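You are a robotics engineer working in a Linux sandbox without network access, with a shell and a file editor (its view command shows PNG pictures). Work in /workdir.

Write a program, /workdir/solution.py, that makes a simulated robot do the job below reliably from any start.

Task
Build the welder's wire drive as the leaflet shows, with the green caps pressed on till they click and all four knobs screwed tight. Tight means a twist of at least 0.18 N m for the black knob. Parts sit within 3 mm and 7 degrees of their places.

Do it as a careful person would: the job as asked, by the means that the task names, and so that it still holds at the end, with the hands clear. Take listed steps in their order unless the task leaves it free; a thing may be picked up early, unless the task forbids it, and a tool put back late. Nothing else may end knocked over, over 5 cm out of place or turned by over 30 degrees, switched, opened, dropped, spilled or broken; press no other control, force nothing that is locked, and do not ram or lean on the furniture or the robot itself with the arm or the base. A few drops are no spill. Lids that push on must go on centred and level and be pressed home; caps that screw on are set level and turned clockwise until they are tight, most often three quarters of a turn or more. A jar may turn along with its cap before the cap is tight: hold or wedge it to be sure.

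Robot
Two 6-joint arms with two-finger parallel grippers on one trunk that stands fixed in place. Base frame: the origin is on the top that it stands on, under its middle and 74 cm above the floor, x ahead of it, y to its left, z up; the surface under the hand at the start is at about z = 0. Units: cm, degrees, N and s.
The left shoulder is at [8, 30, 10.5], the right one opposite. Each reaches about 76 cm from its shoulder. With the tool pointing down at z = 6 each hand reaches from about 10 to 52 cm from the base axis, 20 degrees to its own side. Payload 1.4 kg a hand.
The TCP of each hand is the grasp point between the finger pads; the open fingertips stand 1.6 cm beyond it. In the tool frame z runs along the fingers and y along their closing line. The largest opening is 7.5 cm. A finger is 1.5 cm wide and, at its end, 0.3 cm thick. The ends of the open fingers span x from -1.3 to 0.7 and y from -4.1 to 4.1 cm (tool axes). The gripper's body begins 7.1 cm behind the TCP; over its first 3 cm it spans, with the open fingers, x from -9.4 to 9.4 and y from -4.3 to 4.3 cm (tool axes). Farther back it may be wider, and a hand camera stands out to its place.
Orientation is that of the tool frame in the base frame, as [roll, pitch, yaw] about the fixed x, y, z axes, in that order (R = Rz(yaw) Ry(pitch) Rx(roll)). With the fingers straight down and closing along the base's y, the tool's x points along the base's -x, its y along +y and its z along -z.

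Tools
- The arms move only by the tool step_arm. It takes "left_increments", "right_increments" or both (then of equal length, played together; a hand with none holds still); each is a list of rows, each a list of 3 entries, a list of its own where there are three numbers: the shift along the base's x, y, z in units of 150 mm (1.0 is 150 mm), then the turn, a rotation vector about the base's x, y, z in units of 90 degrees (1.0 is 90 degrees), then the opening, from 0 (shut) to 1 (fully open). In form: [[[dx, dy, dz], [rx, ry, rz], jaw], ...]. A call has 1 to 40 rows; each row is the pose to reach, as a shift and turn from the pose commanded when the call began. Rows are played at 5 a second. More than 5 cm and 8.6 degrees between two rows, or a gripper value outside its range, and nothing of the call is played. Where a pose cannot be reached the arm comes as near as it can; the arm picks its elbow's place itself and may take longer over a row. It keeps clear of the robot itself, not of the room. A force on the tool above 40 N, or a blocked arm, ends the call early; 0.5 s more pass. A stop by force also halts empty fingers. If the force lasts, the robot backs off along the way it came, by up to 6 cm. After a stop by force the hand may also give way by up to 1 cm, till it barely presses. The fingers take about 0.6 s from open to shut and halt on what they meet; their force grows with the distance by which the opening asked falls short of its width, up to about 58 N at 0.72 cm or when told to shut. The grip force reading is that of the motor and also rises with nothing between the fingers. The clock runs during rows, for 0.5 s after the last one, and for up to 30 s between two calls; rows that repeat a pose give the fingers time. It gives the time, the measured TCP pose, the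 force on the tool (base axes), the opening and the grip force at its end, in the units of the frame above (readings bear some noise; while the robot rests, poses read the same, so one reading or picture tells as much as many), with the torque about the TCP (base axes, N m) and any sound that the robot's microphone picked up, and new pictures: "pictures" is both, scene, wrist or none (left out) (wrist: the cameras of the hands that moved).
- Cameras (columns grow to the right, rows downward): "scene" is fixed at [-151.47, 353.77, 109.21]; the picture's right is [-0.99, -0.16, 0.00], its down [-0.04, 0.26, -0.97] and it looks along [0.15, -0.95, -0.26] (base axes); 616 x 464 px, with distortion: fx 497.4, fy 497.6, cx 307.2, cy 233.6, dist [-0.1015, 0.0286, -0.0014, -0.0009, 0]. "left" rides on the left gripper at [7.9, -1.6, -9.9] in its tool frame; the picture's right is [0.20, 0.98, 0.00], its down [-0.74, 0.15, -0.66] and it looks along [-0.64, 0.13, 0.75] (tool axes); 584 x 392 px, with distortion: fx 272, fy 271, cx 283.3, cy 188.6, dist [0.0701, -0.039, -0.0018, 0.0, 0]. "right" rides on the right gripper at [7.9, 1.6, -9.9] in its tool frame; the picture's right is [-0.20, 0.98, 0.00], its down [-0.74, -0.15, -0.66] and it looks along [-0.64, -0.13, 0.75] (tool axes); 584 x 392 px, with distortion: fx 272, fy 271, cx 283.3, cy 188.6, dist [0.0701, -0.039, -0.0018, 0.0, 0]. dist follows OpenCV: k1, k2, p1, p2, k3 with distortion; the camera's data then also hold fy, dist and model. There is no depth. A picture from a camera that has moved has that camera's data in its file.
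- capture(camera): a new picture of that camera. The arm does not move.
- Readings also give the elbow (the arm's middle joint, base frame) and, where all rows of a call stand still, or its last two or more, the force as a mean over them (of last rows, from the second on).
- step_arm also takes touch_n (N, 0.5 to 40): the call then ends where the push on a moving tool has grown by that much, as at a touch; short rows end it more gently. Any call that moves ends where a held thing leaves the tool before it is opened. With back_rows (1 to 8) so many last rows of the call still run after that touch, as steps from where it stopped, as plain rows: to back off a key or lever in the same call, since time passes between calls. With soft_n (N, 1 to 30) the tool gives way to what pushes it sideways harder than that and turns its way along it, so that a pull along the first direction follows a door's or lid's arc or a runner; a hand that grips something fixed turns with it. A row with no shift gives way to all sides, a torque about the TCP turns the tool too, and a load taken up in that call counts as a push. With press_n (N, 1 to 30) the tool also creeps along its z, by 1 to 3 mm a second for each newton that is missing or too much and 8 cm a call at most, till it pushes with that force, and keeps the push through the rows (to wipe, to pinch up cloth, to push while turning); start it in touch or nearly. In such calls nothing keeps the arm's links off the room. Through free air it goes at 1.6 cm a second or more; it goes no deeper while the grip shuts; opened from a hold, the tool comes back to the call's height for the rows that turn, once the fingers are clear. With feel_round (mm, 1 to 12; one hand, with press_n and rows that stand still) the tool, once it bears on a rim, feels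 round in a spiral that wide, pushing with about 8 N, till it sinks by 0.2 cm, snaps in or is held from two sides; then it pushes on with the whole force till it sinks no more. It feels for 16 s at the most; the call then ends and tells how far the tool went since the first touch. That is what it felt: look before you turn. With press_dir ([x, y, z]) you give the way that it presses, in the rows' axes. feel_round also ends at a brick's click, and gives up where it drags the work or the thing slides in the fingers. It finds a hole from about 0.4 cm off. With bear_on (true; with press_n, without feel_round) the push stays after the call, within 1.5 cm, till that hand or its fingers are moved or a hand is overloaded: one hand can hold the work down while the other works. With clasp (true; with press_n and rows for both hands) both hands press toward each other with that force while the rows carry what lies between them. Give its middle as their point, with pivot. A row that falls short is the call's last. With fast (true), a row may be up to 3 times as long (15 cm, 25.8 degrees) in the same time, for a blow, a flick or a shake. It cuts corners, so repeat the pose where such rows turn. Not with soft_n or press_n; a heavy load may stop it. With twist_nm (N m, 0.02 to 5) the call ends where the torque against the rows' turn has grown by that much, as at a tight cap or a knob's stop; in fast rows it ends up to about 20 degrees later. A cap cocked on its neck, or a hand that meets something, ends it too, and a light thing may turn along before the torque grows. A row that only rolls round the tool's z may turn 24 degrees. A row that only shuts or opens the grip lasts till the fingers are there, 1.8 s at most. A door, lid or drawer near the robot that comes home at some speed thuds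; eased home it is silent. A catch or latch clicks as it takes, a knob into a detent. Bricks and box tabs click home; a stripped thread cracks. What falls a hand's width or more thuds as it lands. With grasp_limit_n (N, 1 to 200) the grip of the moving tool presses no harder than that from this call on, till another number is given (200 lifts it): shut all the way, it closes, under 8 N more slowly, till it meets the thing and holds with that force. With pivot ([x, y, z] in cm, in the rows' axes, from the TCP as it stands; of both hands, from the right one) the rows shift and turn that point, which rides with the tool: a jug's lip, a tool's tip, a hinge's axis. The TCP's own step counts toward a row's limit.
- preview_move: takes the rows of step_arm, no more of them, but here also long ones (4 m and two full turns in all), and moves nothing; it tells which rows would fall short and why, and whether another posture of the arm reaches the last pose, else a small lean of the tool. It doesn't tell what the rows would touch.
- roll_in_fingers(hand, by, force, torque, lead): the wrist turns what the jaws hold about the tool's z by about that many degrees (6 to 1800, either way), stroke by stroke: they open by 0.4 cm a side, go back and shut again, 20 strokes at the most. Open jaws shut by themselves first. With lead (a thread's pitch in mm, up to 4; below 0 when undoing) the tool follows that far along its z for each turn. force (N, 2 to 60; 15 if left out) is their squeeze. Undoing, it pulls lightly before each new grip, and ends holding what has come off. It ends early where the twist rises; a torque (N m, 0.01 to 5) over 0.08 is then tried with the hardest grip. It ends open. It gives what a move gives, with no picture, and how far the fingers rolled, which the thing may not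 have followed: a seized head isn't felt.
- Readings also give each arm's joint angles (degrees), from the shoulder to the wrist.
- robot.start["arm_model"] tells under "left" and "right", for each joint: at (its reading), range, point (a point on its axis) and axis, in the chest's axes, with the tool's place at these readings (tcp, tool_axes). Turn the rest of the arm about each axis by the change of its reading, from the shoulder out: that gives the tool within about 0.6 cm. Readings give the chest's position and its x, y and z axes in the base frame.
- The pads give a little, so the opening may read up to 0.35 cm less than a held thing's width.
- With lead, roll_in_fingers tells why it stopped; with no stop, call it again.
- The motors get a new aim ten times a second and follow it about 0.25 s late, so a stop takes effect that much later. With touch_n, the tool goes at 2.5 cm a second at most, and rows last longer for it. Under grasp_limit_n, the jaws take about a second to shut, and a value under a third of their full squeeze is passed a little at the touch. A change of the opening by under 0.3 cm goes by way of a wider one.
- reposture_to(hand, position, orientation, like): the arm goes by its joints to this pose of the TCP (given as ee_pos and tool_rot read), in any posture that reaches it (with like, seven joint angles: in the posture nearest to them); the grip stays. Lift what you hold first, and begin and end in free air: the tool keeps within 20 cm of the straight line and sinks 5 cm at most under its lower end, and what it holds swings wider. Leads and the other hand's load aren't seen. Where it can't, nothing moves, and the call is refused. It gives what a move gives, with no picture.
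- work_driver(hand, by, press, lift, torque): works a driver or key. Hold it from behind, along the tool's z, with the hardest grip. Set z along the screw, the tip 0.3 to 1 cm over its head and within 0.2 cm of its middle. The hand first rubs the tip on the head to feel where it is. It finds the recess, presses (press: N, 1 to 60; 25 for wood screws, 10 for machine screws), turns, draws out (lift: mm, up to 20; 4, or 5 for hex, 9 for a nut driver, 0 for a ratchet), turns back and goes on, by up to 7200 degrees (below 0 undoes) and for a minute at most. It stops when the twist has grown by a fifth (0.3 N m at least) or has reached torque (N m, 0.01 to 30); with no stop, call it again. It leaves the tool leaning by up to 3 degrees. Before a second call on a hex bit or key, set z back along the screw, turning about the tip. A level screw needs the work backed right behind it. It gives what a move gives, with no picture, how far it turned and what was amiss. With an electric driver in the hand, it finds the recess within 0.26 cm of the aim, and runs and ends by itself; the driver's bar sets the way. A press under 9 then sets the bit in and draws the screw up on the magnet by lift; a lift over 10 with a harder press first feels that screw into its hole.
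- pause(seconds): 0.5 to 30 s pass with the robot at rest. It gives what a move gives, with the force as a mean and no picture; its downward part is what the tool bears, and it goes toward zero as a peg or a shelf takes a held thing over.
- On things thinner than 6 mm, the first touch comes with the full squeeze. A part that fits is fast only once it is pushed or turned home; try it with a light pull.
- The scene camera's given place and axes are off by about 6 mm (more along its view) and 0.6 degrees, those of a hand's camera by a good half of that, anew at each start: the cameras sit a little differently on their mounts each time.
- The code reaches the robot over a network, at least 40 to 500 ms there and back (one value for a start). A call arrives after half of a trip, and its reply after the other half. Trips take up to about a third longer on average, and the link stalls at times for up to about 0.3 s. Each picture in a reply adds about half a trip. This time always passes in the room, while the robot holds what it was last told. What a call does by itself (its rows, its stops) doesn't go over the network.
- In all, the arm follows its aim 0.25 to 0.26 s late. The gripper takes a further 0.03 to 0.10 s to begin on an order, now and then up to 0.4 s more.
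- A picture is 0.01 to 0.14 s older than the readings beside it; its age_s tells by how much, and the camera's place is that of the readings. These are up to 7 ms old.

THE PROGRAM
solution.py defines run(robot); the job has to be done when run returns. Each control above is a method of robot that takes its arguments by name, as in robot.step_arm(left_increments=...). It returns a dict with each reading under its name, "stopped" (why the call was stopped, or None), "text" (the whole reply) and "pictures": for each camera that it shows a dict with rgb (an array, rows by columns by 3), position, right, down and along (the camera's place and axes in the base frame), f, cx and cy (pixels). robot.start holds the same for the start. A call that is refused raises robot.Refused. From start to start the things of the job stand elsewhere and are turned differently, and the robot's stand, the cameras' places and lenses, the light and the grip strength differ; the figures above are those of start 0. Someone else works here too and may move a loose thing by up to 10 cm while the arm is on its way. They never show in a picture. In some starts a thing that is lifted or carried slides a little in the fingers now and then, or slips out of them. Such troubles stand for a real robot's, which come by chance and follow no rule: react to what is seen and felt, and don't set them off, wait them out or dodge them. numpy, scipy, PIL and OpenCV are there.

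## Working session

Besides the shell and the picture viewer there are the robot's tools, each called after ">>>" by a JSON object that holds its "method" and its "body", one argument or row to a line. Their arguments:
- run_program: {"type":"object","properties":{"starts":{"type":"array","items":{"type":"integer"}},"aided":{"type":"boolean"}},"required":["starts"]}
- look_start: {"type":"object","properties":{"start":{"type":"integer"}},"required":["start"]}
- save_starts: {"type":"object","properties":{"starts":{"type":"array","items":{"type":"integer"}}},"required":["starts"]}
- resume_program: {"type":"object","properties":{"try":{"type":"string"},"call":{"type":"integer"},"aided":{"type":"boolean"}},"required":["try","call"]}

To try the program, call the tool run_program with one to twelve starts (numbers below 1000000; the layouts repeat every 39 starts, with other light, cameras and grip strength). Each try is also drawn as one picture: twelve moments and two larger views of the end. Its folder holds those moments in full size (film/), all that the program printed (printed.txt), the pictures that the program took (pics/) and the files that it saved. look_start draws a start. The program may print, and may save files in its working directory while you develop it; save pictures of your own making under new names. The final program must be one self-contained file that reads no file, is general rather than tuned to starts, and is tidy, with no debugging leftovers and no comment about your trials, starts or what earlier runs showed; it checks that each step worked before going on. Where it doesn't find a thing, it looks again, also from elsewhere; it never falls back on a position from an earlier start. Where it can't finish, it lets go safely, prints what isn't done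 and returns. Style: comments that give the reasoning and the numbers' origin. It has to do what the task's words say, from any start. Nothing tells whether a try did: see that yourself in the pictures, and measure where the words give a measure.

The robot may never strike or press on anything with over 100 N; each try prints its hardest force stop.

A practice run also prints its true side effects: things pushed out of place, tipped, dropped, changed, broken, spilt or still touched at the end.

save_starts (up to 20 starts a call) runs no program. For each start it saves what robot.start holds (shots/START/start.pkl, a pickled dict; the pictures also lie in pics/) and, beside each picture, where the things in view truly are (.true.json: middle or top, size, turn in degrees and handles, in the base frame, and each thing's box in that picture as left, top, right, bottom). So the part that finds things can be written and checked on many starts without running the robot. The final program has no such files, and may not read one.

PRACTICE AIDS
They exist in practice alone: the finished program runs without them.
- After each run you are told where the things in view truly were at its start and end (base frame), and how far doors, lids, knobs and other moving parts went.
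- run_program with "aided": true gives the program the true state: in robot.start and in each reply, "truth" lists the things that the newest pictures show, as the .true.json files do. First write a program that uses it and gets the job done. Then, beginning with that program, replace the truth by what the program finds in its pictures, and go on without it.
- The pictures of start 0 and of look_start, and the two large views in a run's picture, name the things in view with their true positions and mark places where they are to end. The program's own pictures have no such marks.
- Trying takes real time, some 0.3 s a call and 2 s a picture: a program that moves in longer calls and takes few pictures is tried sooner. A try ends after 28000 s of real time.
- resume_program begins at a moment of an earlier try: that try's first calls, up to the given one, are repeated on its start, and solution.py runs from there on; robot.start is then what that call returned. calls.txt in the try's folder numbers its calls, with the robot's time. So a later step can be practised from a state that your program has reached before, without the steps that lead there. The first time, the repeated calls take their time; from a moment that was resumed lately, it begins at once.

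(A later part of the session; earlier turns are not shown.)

View /workdir/pics/m.png

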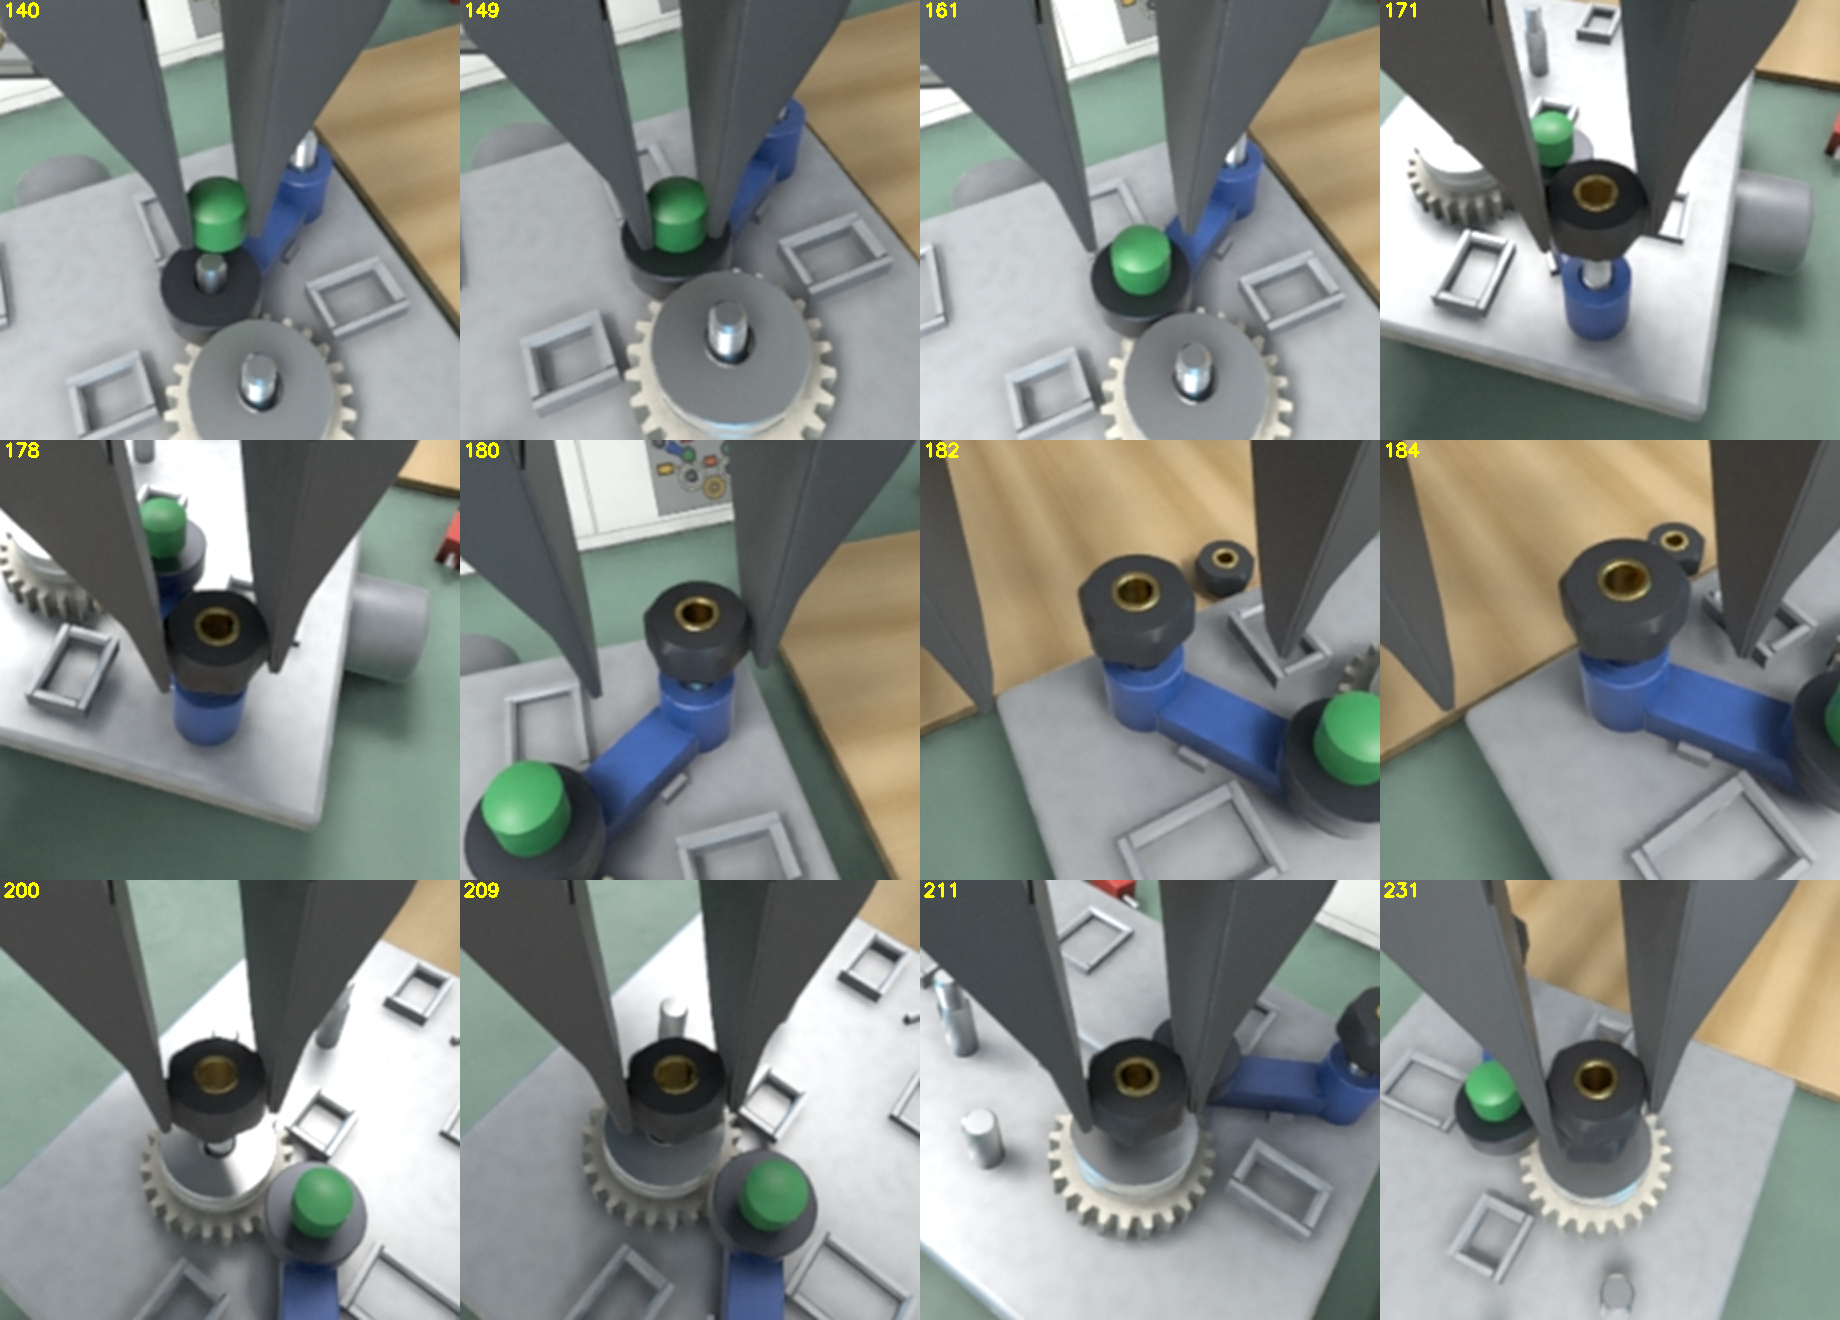

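```bash
cd /workdir && wc -l src/*.py && cat src/a_geom.py src/e_arm.py
```

```text
   154 src/a_geom.py
    88 src/b_shape.py
   147 src/c_models.py
   203 src/d_view.py
   198 src/e_arm.py
   138 src/f_find.py
   215 src/g_bench.py
    68 src/h_ways.py
   152 src/i_grasps.py
   120 src/j_job.py
    33 src/k_seats.py
   142 src/l_fitter.py
    36 src/x_basic.py
    65 src/x_dev.py
     7 src/x_run10.py
    18 src/x_run11.py
    59 src/x_run12.py
    51 src/x_run8.py
    17 src/x_run9.py
  1911 total
import copy
import functools
import itertools

import cv2
import numpy as np
from scipy import ndimage
from scipy.optimize import least_squares
from scipy.spatial import ConvexHull
from scipy.spatial.transform import Rotation

# ----------------------------------------------------------------------------
# Rigid motions. Lengths are in cm, angles in degrees, poses are 4 x 4 arrays or stacks of them.
# ----------------------------------------------------------------------------
X, Y, Z = np.eye(3)
DOWN = np.diag([-1.0, 1.0, -1.0])  # fingers down, the camera on the robot's side


def unit(v):
    v = np.asarray(v, float)
    return v / np.maximum(np.linalg.norm(v, axis=-1, keepdims=True), 1e-12)


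def norm(v):
    return float(np.linalg.norm(v))


def rot(axis, degrees=1.0):
    return cv2.Rodrigues(np.radians(degrees) * np.asarray(axis, float))[0]


def rotvec(R):
    return Rotation.from_matrix(R[..., :3, :3]).as_rotvec(degrees=True)


def pose(R=None, p=(0, 0, 0)):
    T = np.eye(4)
    if R is not None:
        T[:3, :3] = R
    T[:3, 3] = p
    return T


inv = np.linalg.inv


def apply(T, points):
    points = np.asarray(points, float)
    return points @ np.swapaxes(T[..., :3, :3], -1, -2) + (T[..., :3, 3] if points.ndim == 1 else T[..., None, :3, 3])


def shifted(T, d):
    T = T.copy()
    T[..., :3, 3] += d
    return T


def turned(T, R, about):
    """T after the rotation R about the point `about`, both in T's parent frame."""
    return pose(R @ T[:3, :3], about + R @ (T[:3, 3] - about))


def angle(a, b):
    return float(np.degrees(np.arccos(np.clip(unit(a) @ unit(b), -1, 1))))


def swing(a, b):
    """The least rotation that takes direction a to direction b."""
    axis = np.cross(a, b)
    if norm(axis) < 1e-9:
        axis = np.cross(a, X if abs(unit(a)[0]) < 0.9 else Y)
    return rot(unit(axis), angle(a, b))


def gap(A, B):
    """Distance and angle between two poses."""
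    return norm(A[:3, 3] - B[:3, 3]), norm(rotvec(A[:3, :3] @ B[:3, :3].T))


def blend(A, B, s):
    turn = rotvec(B[:3, :3] @ A[:3, :3].T)
    return pose(rot(turn, s) @ A[:3, :3], A[:3, 3] + s * (B[:3, 3] - A[:3, 3]))


def heading(v):
    return np.degrees(np.arctan2(v[..., 1], v[..., 0]))


def wrap(a, period=360.0):
    return (a + period / 2) % period - period / 2


def grid(*axes):
    return np.stack(np.meshgrid(*axes, indexing="ij"), -1).astype(float)


class Kinematics:
    """One arm: a turntable, three parallel pitch joints, a side swing and a roll."""

    USED = [0, 1, 3, 4, 5, 6]  # the third of the seven listed joints is a dummy

    def __init__(self, model, chest):
        self.at = np.array(model["at"])[self.USED]
        self.range = np.array(model["range"])[self.USED]
        self.points = apply(chest, np.array(model["point"])[self.USED])
        self.axes = unit(np.array(model["axis"])[self.USED] @ chest[:3, :3].T)
        self.tool = chest @ pose(Rotation.from_matrix(np.array(model["tool_axes"]).T).as_matrix(), model["tcp"])
        self.twists = np.zeros((6, 4, 4))
        self.twists[:, :3, :3] = np.cross(np.eye(3), self.axes[:, None])
        self.twists[:, :3, 3] = np.cross(self.points, self.axes)
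        self.base = self.points[0] * [1, 1, 0]
        self.out = np.cross(self.axes[1], Z)
        # The swing and roll axes cross in the wrist point. The fingers stand beside the roll axis.
        wrist = self.points[5] + self.axes[5] * ((self.points[4] - self.points[5]) @ self.axes[5])
        self.wrist = apply(inv(self.tool), wrist)
        # The links as complex numbers in the arm's upright plane.
        flat = [complex((p - self.base) @ self.out, p[2]) for p in (*self.points[1:4], wrist)]
        self.shoulder, self.links = flat[0], np.diff(flat)
        z = self.tool[:3, 2]
        self.slope, self.hinge = (np.arctan2(v[2], v @ self.out) for v in (z, self.axes[4]))
        self.side = np.degrees(np.arcsin(z @ self.axes[1]))
        self.senses = np.sign([self.axes[0, 2], -1, -1, -1, np.cross(self.axes[4], z) @ self.axes[1], self.axes[5] @ z])

    def frames(self, q):
        """The motion of each link from the model's posture to the joint angles q."""
        change = np.radians(np.moveaxis(q - self.at, -1, 0))[..., None, None]
        steps = (np.eye(4) + np.sin(a) * twist + (1 - np.cos(a)) * (twist @ twist) for a, twist in zip(change, self.twists))
        return list(itertools.accumulate(steps, np.matmul))

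    def forward(self, q):
        return self.frames(q)[-1] @ self.tool

    def inverse(self, T):
        """Joint angles for the tool pose T, limits unchecked. Too far a pose gets an elbow out of range."""
        z = T[..., :3, 2]
        wrist = apply(T, self.wrist) - self.base
        out = unit(wrist * [1, 1, 0])
        pitch = np.arctan2(z[..., 2], np.sum(z * out, -1)) - self.slope
        upper, fore, last = self.links
        aim = np.sum(wrist * out, -1) + 1j * wrist[..., 2] - last * np.exp(1j * pitch) - self.shoulder
        bend = (abs(upper) ** 2 + abs(aim) ** 2 - abs(fore) ** 2) / (2 * abs(upper) * abs(aim))
        elbow = abs(upper) * np.exp(1j * (np.angle(aim) + np.arccos(np.clip(bend, -1, 1))))
        lifts = np.degrees([0 * pitch, np.angle(elbow / upper), np.angle((aim - elbow) / fore), pitch])
        side = np.degrees(np.arcsin(np.clip(np.cross(out, z)[..., 2], -1, 1)))
        hinge = out * np.cos(self.hinge + pitch)[..., None] + Z * np.sin(self.hinge + pitch)[..., None]
        roll = heading(self.axes[4] @ self.tool[:3, :3]) - heading(np.sum(hinge[..., None] * T[..., :3, :3], -2))
        changes = np.stack([heading(out) - heading(self.out), *np.diff(lifts, axis=0), side - self.side, roll], -1)
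        q = self.at + wrap(changes) * self.senses
        q[..., 2] = np.where(abs(bend) > 0.995, 270, q[..., 2])
        return q

    def margin(self, q):
        """Degrees left to the nearest joint limit."""
        return np.minimum(q - self.range[:, 0], self.range[:, 1] - q).min(-1)


# ----------------------------------------------------------------------------
# An arm. Poses are given as they truly are; the calibration turns them into motor readings.
# ----------------------------------------------------------------------------
class Trouble(Exception):
    """A step did not work; the caller looks again and tries anew."""


class Calibration:
    """How the true arm differs from its readings, learnt from pictures of the drive's body."""

    # One sigma of: six joint offsets, four sags in degrees per N m, the hand's shift and turn, and the stand's.
    # The stand is loose sideways because the first sight of the body, errors and all, fixes the map's frame.
    SPREAD = np.r_[[2.5] * 6, 0.1, 0.1, 0.6, 0.6, [0.15] * 3, [0.4] * 3, 2.5, 2.5, 0.25, 0.7, 0.7, 4]

    def __init__(self, model):
        self.model = model
        self.sightings = []
        self.adopt(np.zeros(len(self.SPREAD)))

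    def adopt(self, state):
        self.state, errors = state, state * self.SPREAD
        self.offsets, self.sag = errors[:6], np.pad(errors[6:10], 1)
        self.hand = moved(np.eye(4), errors[10:16], np.zeros(3))
        self.stand = moved(np.eye(4), errors[16:], self.model.base)

    def load(self, q):
        """Roughly the torque of the arm's weight on each joint in N m: four masses of 0.7 to 1.4 kg."""
        model, frames = self.model, self.model.frames(q)
        masses = ((1, 1.4, model.points[1:3].mean(0)), (2, 1.0, model.points[2:4].mean(0)),
                  (3, 0.85, model.points[4]), (5, 0.7, apply(model.tool, (-4, 0, -10))))
        torques = []
        for joint, frame in enumerate(frames):
            pivot = apply(frame, model.points[joint])
            lever = sum(mass * (apply(frames[link], at) - pivot) for link, mass, at in masses if link >= joint)
            torques.append(0.0981 * np.sum(np.cross(Z, lever) * (frame[..., :3, :3] @ model.axes[joint]), -1))
        return np.stack(torques, -1)

    def forward(self, q):
        return self.stand @ self.model.forward(q + self.offsets + self.sag * self.load(q)) @ self.hand

    def inverse(self, T, rough=False):
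        q = self.model.inverse(inv(self.stand) @ T @ inv(self.hand)) - self.offsets
        return q if rough else q - self.sag * self.load(q)

    def learn(self, q, T, about, information):
        """Add that the tool was truly at T, as judged from a thing at `about`, and fit all sightings anew."""
        play = spread_of(0.06, 0.15, about - T[:3, 3])  # the joints' play, which no model can take up
        doubt = inv(information + 1e-6 * np.eye(6)) + play @ play.T
        self.sightings.append((q, T, about, inv(np.linalg.cholesky(doubt))))
        joints, poses, points, weights = map(np.array, zip(*self.sightings))

        def misfit(state):
            self.adopt(state)
            errors = self.forward(joints) @ inv(poses)
            misses = np.hstack([apply(errors, points[:, None])[:, 0] - points, rotvec(errors)])
            return np.r_[(weights @ misses[..., None]).ravel(), state]

        self.adopt(least_squares(misfit, self.state, method="lm", ftol=1e-3).x)


class Arm:
    def __init__(self, link, name):
        self.link, self.name = link, name
        self.mirror = 1 if name == "right" else -1
        start = link.reply
        chest = pose(np.array(start["chest axes"]).T, start["chest position"])
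        self.model = Kinematics(start["arm_model"][name], chest)
        self.calibration = Calibration(self.model)
        self.aim, self.opening = self.joints, self.width
        self.held = self.hold = None  # a part in the fingers, and the tool's pose in that part's frame
        picture = start["pictures"][name]
        axes = Rotation.from_matrix(np.array([picture[key] for key in ("right", "down", "along")]).T).as_matrix()
        self.mount = inv(self.read_pose) @ pose(axes, picture["position"])
        self.mounts = []
        self.view = self.find_mount(picture)

    def reading(self, key):
        return self.link.reply[f"{self.name}_{key}"]

    @property
    def read_pose(self):
        return pose(Rotation.from_euler("xyz", self.reading("tool_rot"), degrees=True).as_matrix(), self.reading("ee_pos"))

    @property
    def joints(self):
        return self.model.inverse(self.read_pose)

    @property
    def tool(self):
        return self.calibration.forward(self.joints)

    @property
    def width(self):
        return self.reading("width")

    @property
    def base(self):
        return apply(self.calibration.stand, self.model.base)

    def fingers(self, view, margin=0.08):
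        """The gripper as it blocks this view."""
        return gripper(round(self.width, 1), self.mirror), view.camera @ inv(self.mount), margin

    def find_mount(self, picture):
        """Find where the camera truly sits on the hand from the fingers' outline in its picture."""
        view, shape = View(picture, self.mount), gripper(round(self.width, 2), self.mirror)
        match = view.fit(shape, np.eye(4), spread_of(0.3, 0.2, shape.middle - view.eye))
        self.mounts.append((match.support, inv(match.T) @ self.mount))
        self.mount = max(self.mounts, key=lambda found: found[0])[1]
        return view.seen_from(self.tool @ self.mount)

    def picture(self):
        return self.link.robot.capture(camera=self.name)["pictures"][self.name]

    def look(self):
        self.view = View(self.picture(), self.tool @ self.mount)
        return self.view

    def link_balls(self, q):
        """The arm from its foot to the wrist as ball centres, with their radii."""
        frames = self.model.frames(q + self.calibration.offsets)
        joints = np.stack([apply(self.calibration.stand @ frames[n], self.model.points[n]) for n in range(5)], -2)
        along = np.r_[0, np.arange(1, 3, 0.2), 3, 3.5, 4]
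        return np.maximum(1 - abs(along[:, None] - np.arange(5)), 0) @ joints, np.where(along % 1 < 0.1, 4.0, 3.2)

    def play(self, postures, opening=None, touching=False, **options):
        """Play postures as rows, one each. Tells whether all were played as they were given."""
        self.opening = self.opening if opening is None else opening
        jaw = float(np.clip(self.opening / 7.5, 0, 1))
        for first in range(0, len(postures), 40):
            batch, start = np.array(postures[first:first + 40]), self.model.forward(self.aim)
            rows = [[((T[:3, 3] - start[:3, 3]) / 15).tolist(), (rotvec(T[:3, :3] @ start[:3, :3].T) / 90).tolist(), jaw]
                    for T in self.model.forward(batch)]
            reply = self.link.call("step_arm", **{f"{self.name}_increments": rows}, **options)
            if reply["stopped"] or "out of reach" in reply["text"]:
                self.aim = self.joints
                return False
            # Rows count from the commanded pose, which no reading gives. Friction keeps a free joint within
            # about 0.45 degrees of its command, so any larger difference is an error in the belief about it.
            self.aim = batch[-1] if touching else self.joints + np.clip(batch[-1] - self.joints, -0.45, 0.45)
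        return True

    def follow(self, corners, opening=None):
        """Go through these postures on straight lines in joint space, within the limits of a row."""
        postures, start = [], self.aim
        for end in corners:
            poses = self.model.forward(np.linspace(start, end, 9))
            count = int(8 * max(max(np.divide(gap(A, B), (4.0, 7.5))) for A, B in zip(poses, poses[1:]))) + 1
            postures += list(np.linspace(start, end, count + 1)[1:])
            start = end
        return self.play(postures + postures[-1:], opening)

    def slide(self, T, step=1.0, opening=None, **options):
        """Go to T on a straight line, so many cm a row."""
        start = self.calibration.forward(self.aim)
        count = int(max(np.divide(gap(start, T), (step, 6.0)))) + 1
        poses = np.array([blend(start, T, n / count) for n in range(1, count + 1)])
        return self.play(self.calibration.inverse(poses), opening, **options)

    def shift(self, by, step=0.4, **options):
        """Move the command by so much, into whatever may be in the way."""
        return self.slide(shifted(self.calibration.forward(self.aim), by), step, touching=True, **options)

    def press(self, force, **options):
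        """Push straight down and ease off again. Gives the reply's text."""
        ran_out = self.play([self.aim] * 3, press_n=force, press_dir=[0, 0, -1], **options)
        text = self.link.reply["text"]
        if ran_out:  # only a stop puts the command back to where the tool is
            self.play([self.aim] * 12, press_n=1, press_dir=[0, 0, -1])
        return text

    def reach(self, T, tolerance=0.1, tries=4):
        """Go to T, and work off what friction leaves of the way."""
        whole = self.slide(T)
        for _ in range(tries):
            if not whole or gap(self.tool, T)[0] < tolerance:
                break
            whole = self.play([self.aim + self.calibration.inverse(T) - self.joints])
        return whole

    def grip(self, opening, **options):
        return self.play([self.aim], opening, **options)


class Link:
    """The robot and its newest readings."""

    def __init__(self, robot):
        self.robot, self.reply = robot, robot.start

    def call(self, control, **arguments):
        try:
            self.reply = getattr(self.robot, control)(**arguments)
        except self.robot.Refused as refusal:
            raise Trouble(f"{control} was refused: {refusal}") from refusal
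        return self.reply
```

```bash
cd /workdir && cat src/l_fitter.py src/k_seats.py
```

```text
# ----------------------------------------------------------------------------
# Handling the parts.
# ----------------------------------------------------------------------------
LIFT = 1.2  # a part waits this far above its post or frame


class Fitter(Scout):
    def route(self, part, seat):
        return Route(self.bench, self.arms, part, seat.pose(self.bench.body), seat.entry + LIFT)

    def approach(self, part, seat):
        """Bring a hand over a part and look, until the part lies as the plan took it to. Gives the route and the grasp."""
        bench = self.bench
        for _ in range(4):
            route, before = self.route(part, seat), part.T
            if route.cost == np.inf:
                raise Trouble(f"no way to take the {part.kind}")
            arm, planned = route.arm, part.T @ route.hold
            self.travel(arm, arm.calibration.inverse(backed(planned, HOVER)), route.opening)
            bench.notice(arm, arm.look(), anew=part)
            if part.T is before or part.kind != seat.kind:
                raise Trouble(f"the {seat.kind} is not where it was")
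            grasp = min(part.T @ likenesses(part.kind) @ route.hold, key=lambda tool: gap(tool, planned)[1])
            log('approach', part.kind, part.middle, part.rest, arm.name, f'cost {route.cost:.1f} lean {angle(grasp[:3, 2], -Z):.0f} score {part.score:.1f}', np.array(gap(grasp, planned)), route.stop is not None, true_error(self, part))
            if np.less(gap(grasp, planned), (0.9, 10)).all():
                return route, grasp
        raise Trouble(f"the {part.kind} looks different each time")

    def pick(self, part, route, grasp):
        arm = route.arm
        if not (arm.reach(backed(grasp, 1.8), 0.25) and arm.reach(grasp, 0.12, 3)):
            raise Trouble(f"the hand was stopped over the {part.kind}")
        log('  at grasp', apply(inv(grasp), arm.tool[:3, 3]))
        arm.grip(0, grasp_limit_n=40)
        arm.held, arm.hold = part, inv(part.T) @ grasp
        self.bench.loose.remove(part)
        arm.slide(shifted(backed(grasp, HOVER - 1.5), 1.5 * Z))
        if not -0.7 < arm.width - route.width < 0.3:
            raise Trouble(f"the fingers missed the {part.kind}")
        self.measure_hold(arm, arm.look(), 0.25)

    def measure_hold(self, arm, view, doubt):
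        """Fit the part in the fingers. The pads leave it free to shift along them and to turn about the closing line."""
        part, T = arm.held, inv(arm.hold)
        view = view.seen_from(arm.mount)
        spread = np.c_[spread_of((doubt, 0.04, doubt), (1.5, 30 * doubt, 1.5)), np.r_[0, 0, 0, 30 * doubt * T[:3, 2] * (part.kind in ROUND)]]
        match = view.fit(part.shape, T, spread, [arm.fingers(view)])
        log('  hold', f'w {arm.width:.2f} sup {match.support:.2f}', apply(match.T, part.shape.middle) - apply(T, part.shape.middle), rotvec(match.T @ inv(T)))
        SPY.note('hold', dict(n=SPY.n, kind=part.kind, T0=T, T=match.T, mount=arm.mount, w=arm.width, h=arm.name, sup=match.support))
        if match.support < 0.2:
            raise Trouble(f"the {part.kind} is not in the fingers as it should be")
        arm.hold, part.T = inv(match.T), arm.tool @ match.T

    def let_go(self, arm, away, extra=0.8):
        part, tool = arm.held, arm.tool
        part.T, arm.held = tool @ inv(arm.hold), None
        self.bench.loose.append(part)
        arm.play([arm.joints])  # or the hand would spring to its command as it opens
        arm.grip(arm.width + extra)
        arm.slide(shifted(tool, away), 0.8)
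        if gap(arm.tool, shifted(tool, away))[0] > 0.8:
            arm.reach(shifted(tool, away), 0.8)

    def set_down(self, arm, drop):
        """Set the held part down on the table, with the tool at about this pose."""
        corners = apply(drop @ inv(arm.hold), arm.held.shape.corners)
        drop = shifted(drop, (self.bench.floor.height(corners.mean(0)) - corners[:, 2].min()) * Z)
        self.travel(arm, arm.calibration.inverse(shifted(drop, 3 * Z)))
        arm.reach(shifted(drop, Z), 0.3)
        arm.slide(shifted(drop, -0.3 * Z), 0.4)
        self.let_go(arm, -HOVER * drop[:3, 2], 1.5)

    def sight(self, arm, seat):
        """Take a picture over the body. Gives the view and the seat's pose as this arm has to aim for it."""
        bench, view = self.bench, arm.look()
        blockers = [arm.fingers(view)] + [(part.shape, part.T, 0.1) for part in bench.built]
        if arm.held:
            self.measure_hold(arm, view, 0.15)
            blockers.append((arm.held.shape, arm.held.T, 0.1))
        match = view.fit(BODY, bench.body, spread_of(0.2, 0.5, bench.body[:3, 3] - view.eye), blockers)
        log('  body', f'sup {match.support:.2f}', seat.pose(match.T)[:3, 3] - seat.pose(bench.body)[:3, 3], rotvec(match.T @ inv(bench.body)))
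        if match.support < 0.25:
            raise Trouble("the body does not show as it should")
        self.learn(arm, view, match)
        if arm.held:
            arm.held.T = view.camera @ inv(arm.hold @ arm.mount)
            log('  part', apply(inv(seat.pose(bench.body)), arm.held.T[:3, 3]), f'tilt {angle(arm.held.T[:3, 2], Z):.1f}', true_error(self, arm.held))
        if seat.on:
            carrier = seat.on.part
            spread = spread_of((0.04, 0.04, 0.02), (0.3, 0.3, 1.5), carrier.middle - carrier.T[:3, 3])
            blockers = bench.blockers(arm, view, carrier) + ([(arm.held.shape, arm.held.T, 0.1)] if arm.held else [])
            found = view.fit(carrier.shape, carrier.T, spread, blockers)
            log('  carrier', f'sup {found.support:.2f} len {found.length:.0f}', apply(inv(seat.on.pose(bench.body)) @ found.T, 5.5 * X) - 5.5 * X)
            carrier.T = found.T
        SPY.note('sight', dict(n=SPY.n, camera=view.camera, mount=arm.mount, w=arm.width, h=arm.name, body=bench.body, seat=(seat.kind, seat.pose(bench.body)), held=arm.held and arm.held.T, built=[(p.kind, p.T) for p in bench.built]))
        return view, arm.tool @ arm.mount @ inv(view.camera) @ seat.pose(bench.body)

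    def aim(self, arm, goal):
        """The tool pose, nearest to the present one, that has the held part at the goal."""
        T = arm.tool @ inv(arm.hold)
        if arm.held.kind in ROUND:
            return pose(swing(T[:3, 2], goal[:3, 2]) @ T[:3, :3], goal[:3, 3]) @ arm.hold
        return min(goal @ likenesses(arm.held.kind), key=lambda like: gap(like, T)[1]) @ arm.hold

    def lower(self, arm, tool, seat):
        """Lower the held part until the tool has this pose. Where it bears on a rim before that, feel for the way in."""
        def height():
            return arm.tool[2, 3] - tool[2, 3]

        arm.reach(shifted(tool, (seat.entry + 0.5) * Z), 0.08)
        log('  above', arm.tool[:3, 3] - tool[:3, 3])
        wanted = height()
        while wanted > 0:
            step = 1.2 if wanted > 1.2 else wanted + 0.3
            arm.shift(-step * Z)
            wanted -= step
            log('  down', f'{wanted:.2f}', arm.tool[:3, 3] - tool[:3, 3], arm.reading('wrist_force'))
            if height() > max(wanted + 0.55, 0.25):
                arm.press(8, feel_round=5)
                log('  felt', arm.tool[:3, 3] - tool[:3, 3], arm.reading('wrist_force'))
                break
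        return height()

    def fit_in(self, arm, seat):
        bench, part = self.bench, arm.held
        cost, tool, _ = stance(bench, arm, part, shifted(seat.pose(bench.body), 0.3 * Z), arm.hold, arm.width, seat.entry + LIFT - 0.4, fussy=True)
        if cost == np.inf:
            raise Trouble(f"the {part.kind} cannot be put in as it is held")
        log('fit_in', f'cost {cost:.1f} lean {angle(tool[:3, 2], -Z):.0f}', arm.calibration.inverse(tool).round())
        self.travel(arm, arm.calibration.inverse(shifted(tool, (seat.entry + LIFT - 0.3) * Z)))
        tool = self.aim(arm, self.sight(arm, seat)[1])
        self.lower(arm, tool, seat)
        self.sight(arm, seat)
        experiment(self, arm, seat, tool)
        self.let_go(arm, 3 * Z)
        self.sight(arm, seat)
        bench.loose.remove(part)
        bench.built.append(part)
        seat.part, part.T = part, seat.pose(bench.body)
        log('  RESULT', part.kind, true_error(self, part))


# ----------------------------------------------------------------------------
# The leaflet: each part's seat on the body, in the order of its steps.
# ----------------------------------------------------------------------------
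class Seat:
    """Where a part belongs: its pose on the body, or on the part of the seat `on`.

    `entry` is how far above that pose the part first meets its post or frame.
    """

    def __init__(self, kind, at, entry, turn=0.0, on=None):
        self.kind, self.T, self.entry, self.on = kind, pose(rot(Z, turn), at), entry, on
        self.part = None

    def pose(self, body):
        return (self.on.part.T if self.on else body) @ self.T


def leaflet():
    sides = [(side, np.array([1, side, 1])) for side in (1, -1)]
    arms = [Seat("arm", PIVOT_POST * flip, POST_TOP, ARM_HEADING * side) for side, flip in sides]
    pin, pin_top = 5.5 * X, SHAPES["arm"].corners[:, 2].max()
    return [Seat("pinion", PINION_POST, PINION_POST_TOP),
            *(Seat("gear", DRIVE_POST * flip, POST_TOP) for _, flip in sides),
            *arms,
            *(Seat("tensioner", TENSIONER_FRAME * flip, 0.46) for _, flip in sides),
            *(Seat("yellow", OUTER_FRAME * flip, 0.72, -90 * side) for side, flip in sides),
            Seat("orange", MIDDLE_FRAME, 0.72, 90),
            *(Seat("steel", DRIVE_POST * flip + 1.2 * Z, POST_TOP - 1.2) for _, flip in sides),
            *(Seat("roller", pin + 1.2 * Z, pin_top - 1.2, on=arm) for arm in arms),
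            *(Seat("cap", pin + 2.4 * Z, pin_top - 2.4, on=arm) for arm in arms),
            *(Seat("knob", post * flip + SHOULDER * Z, POST_TOP - SHOULDER) for post in (DRIVE_POST, PIVOT_POST) for _, flip in sides)]
```

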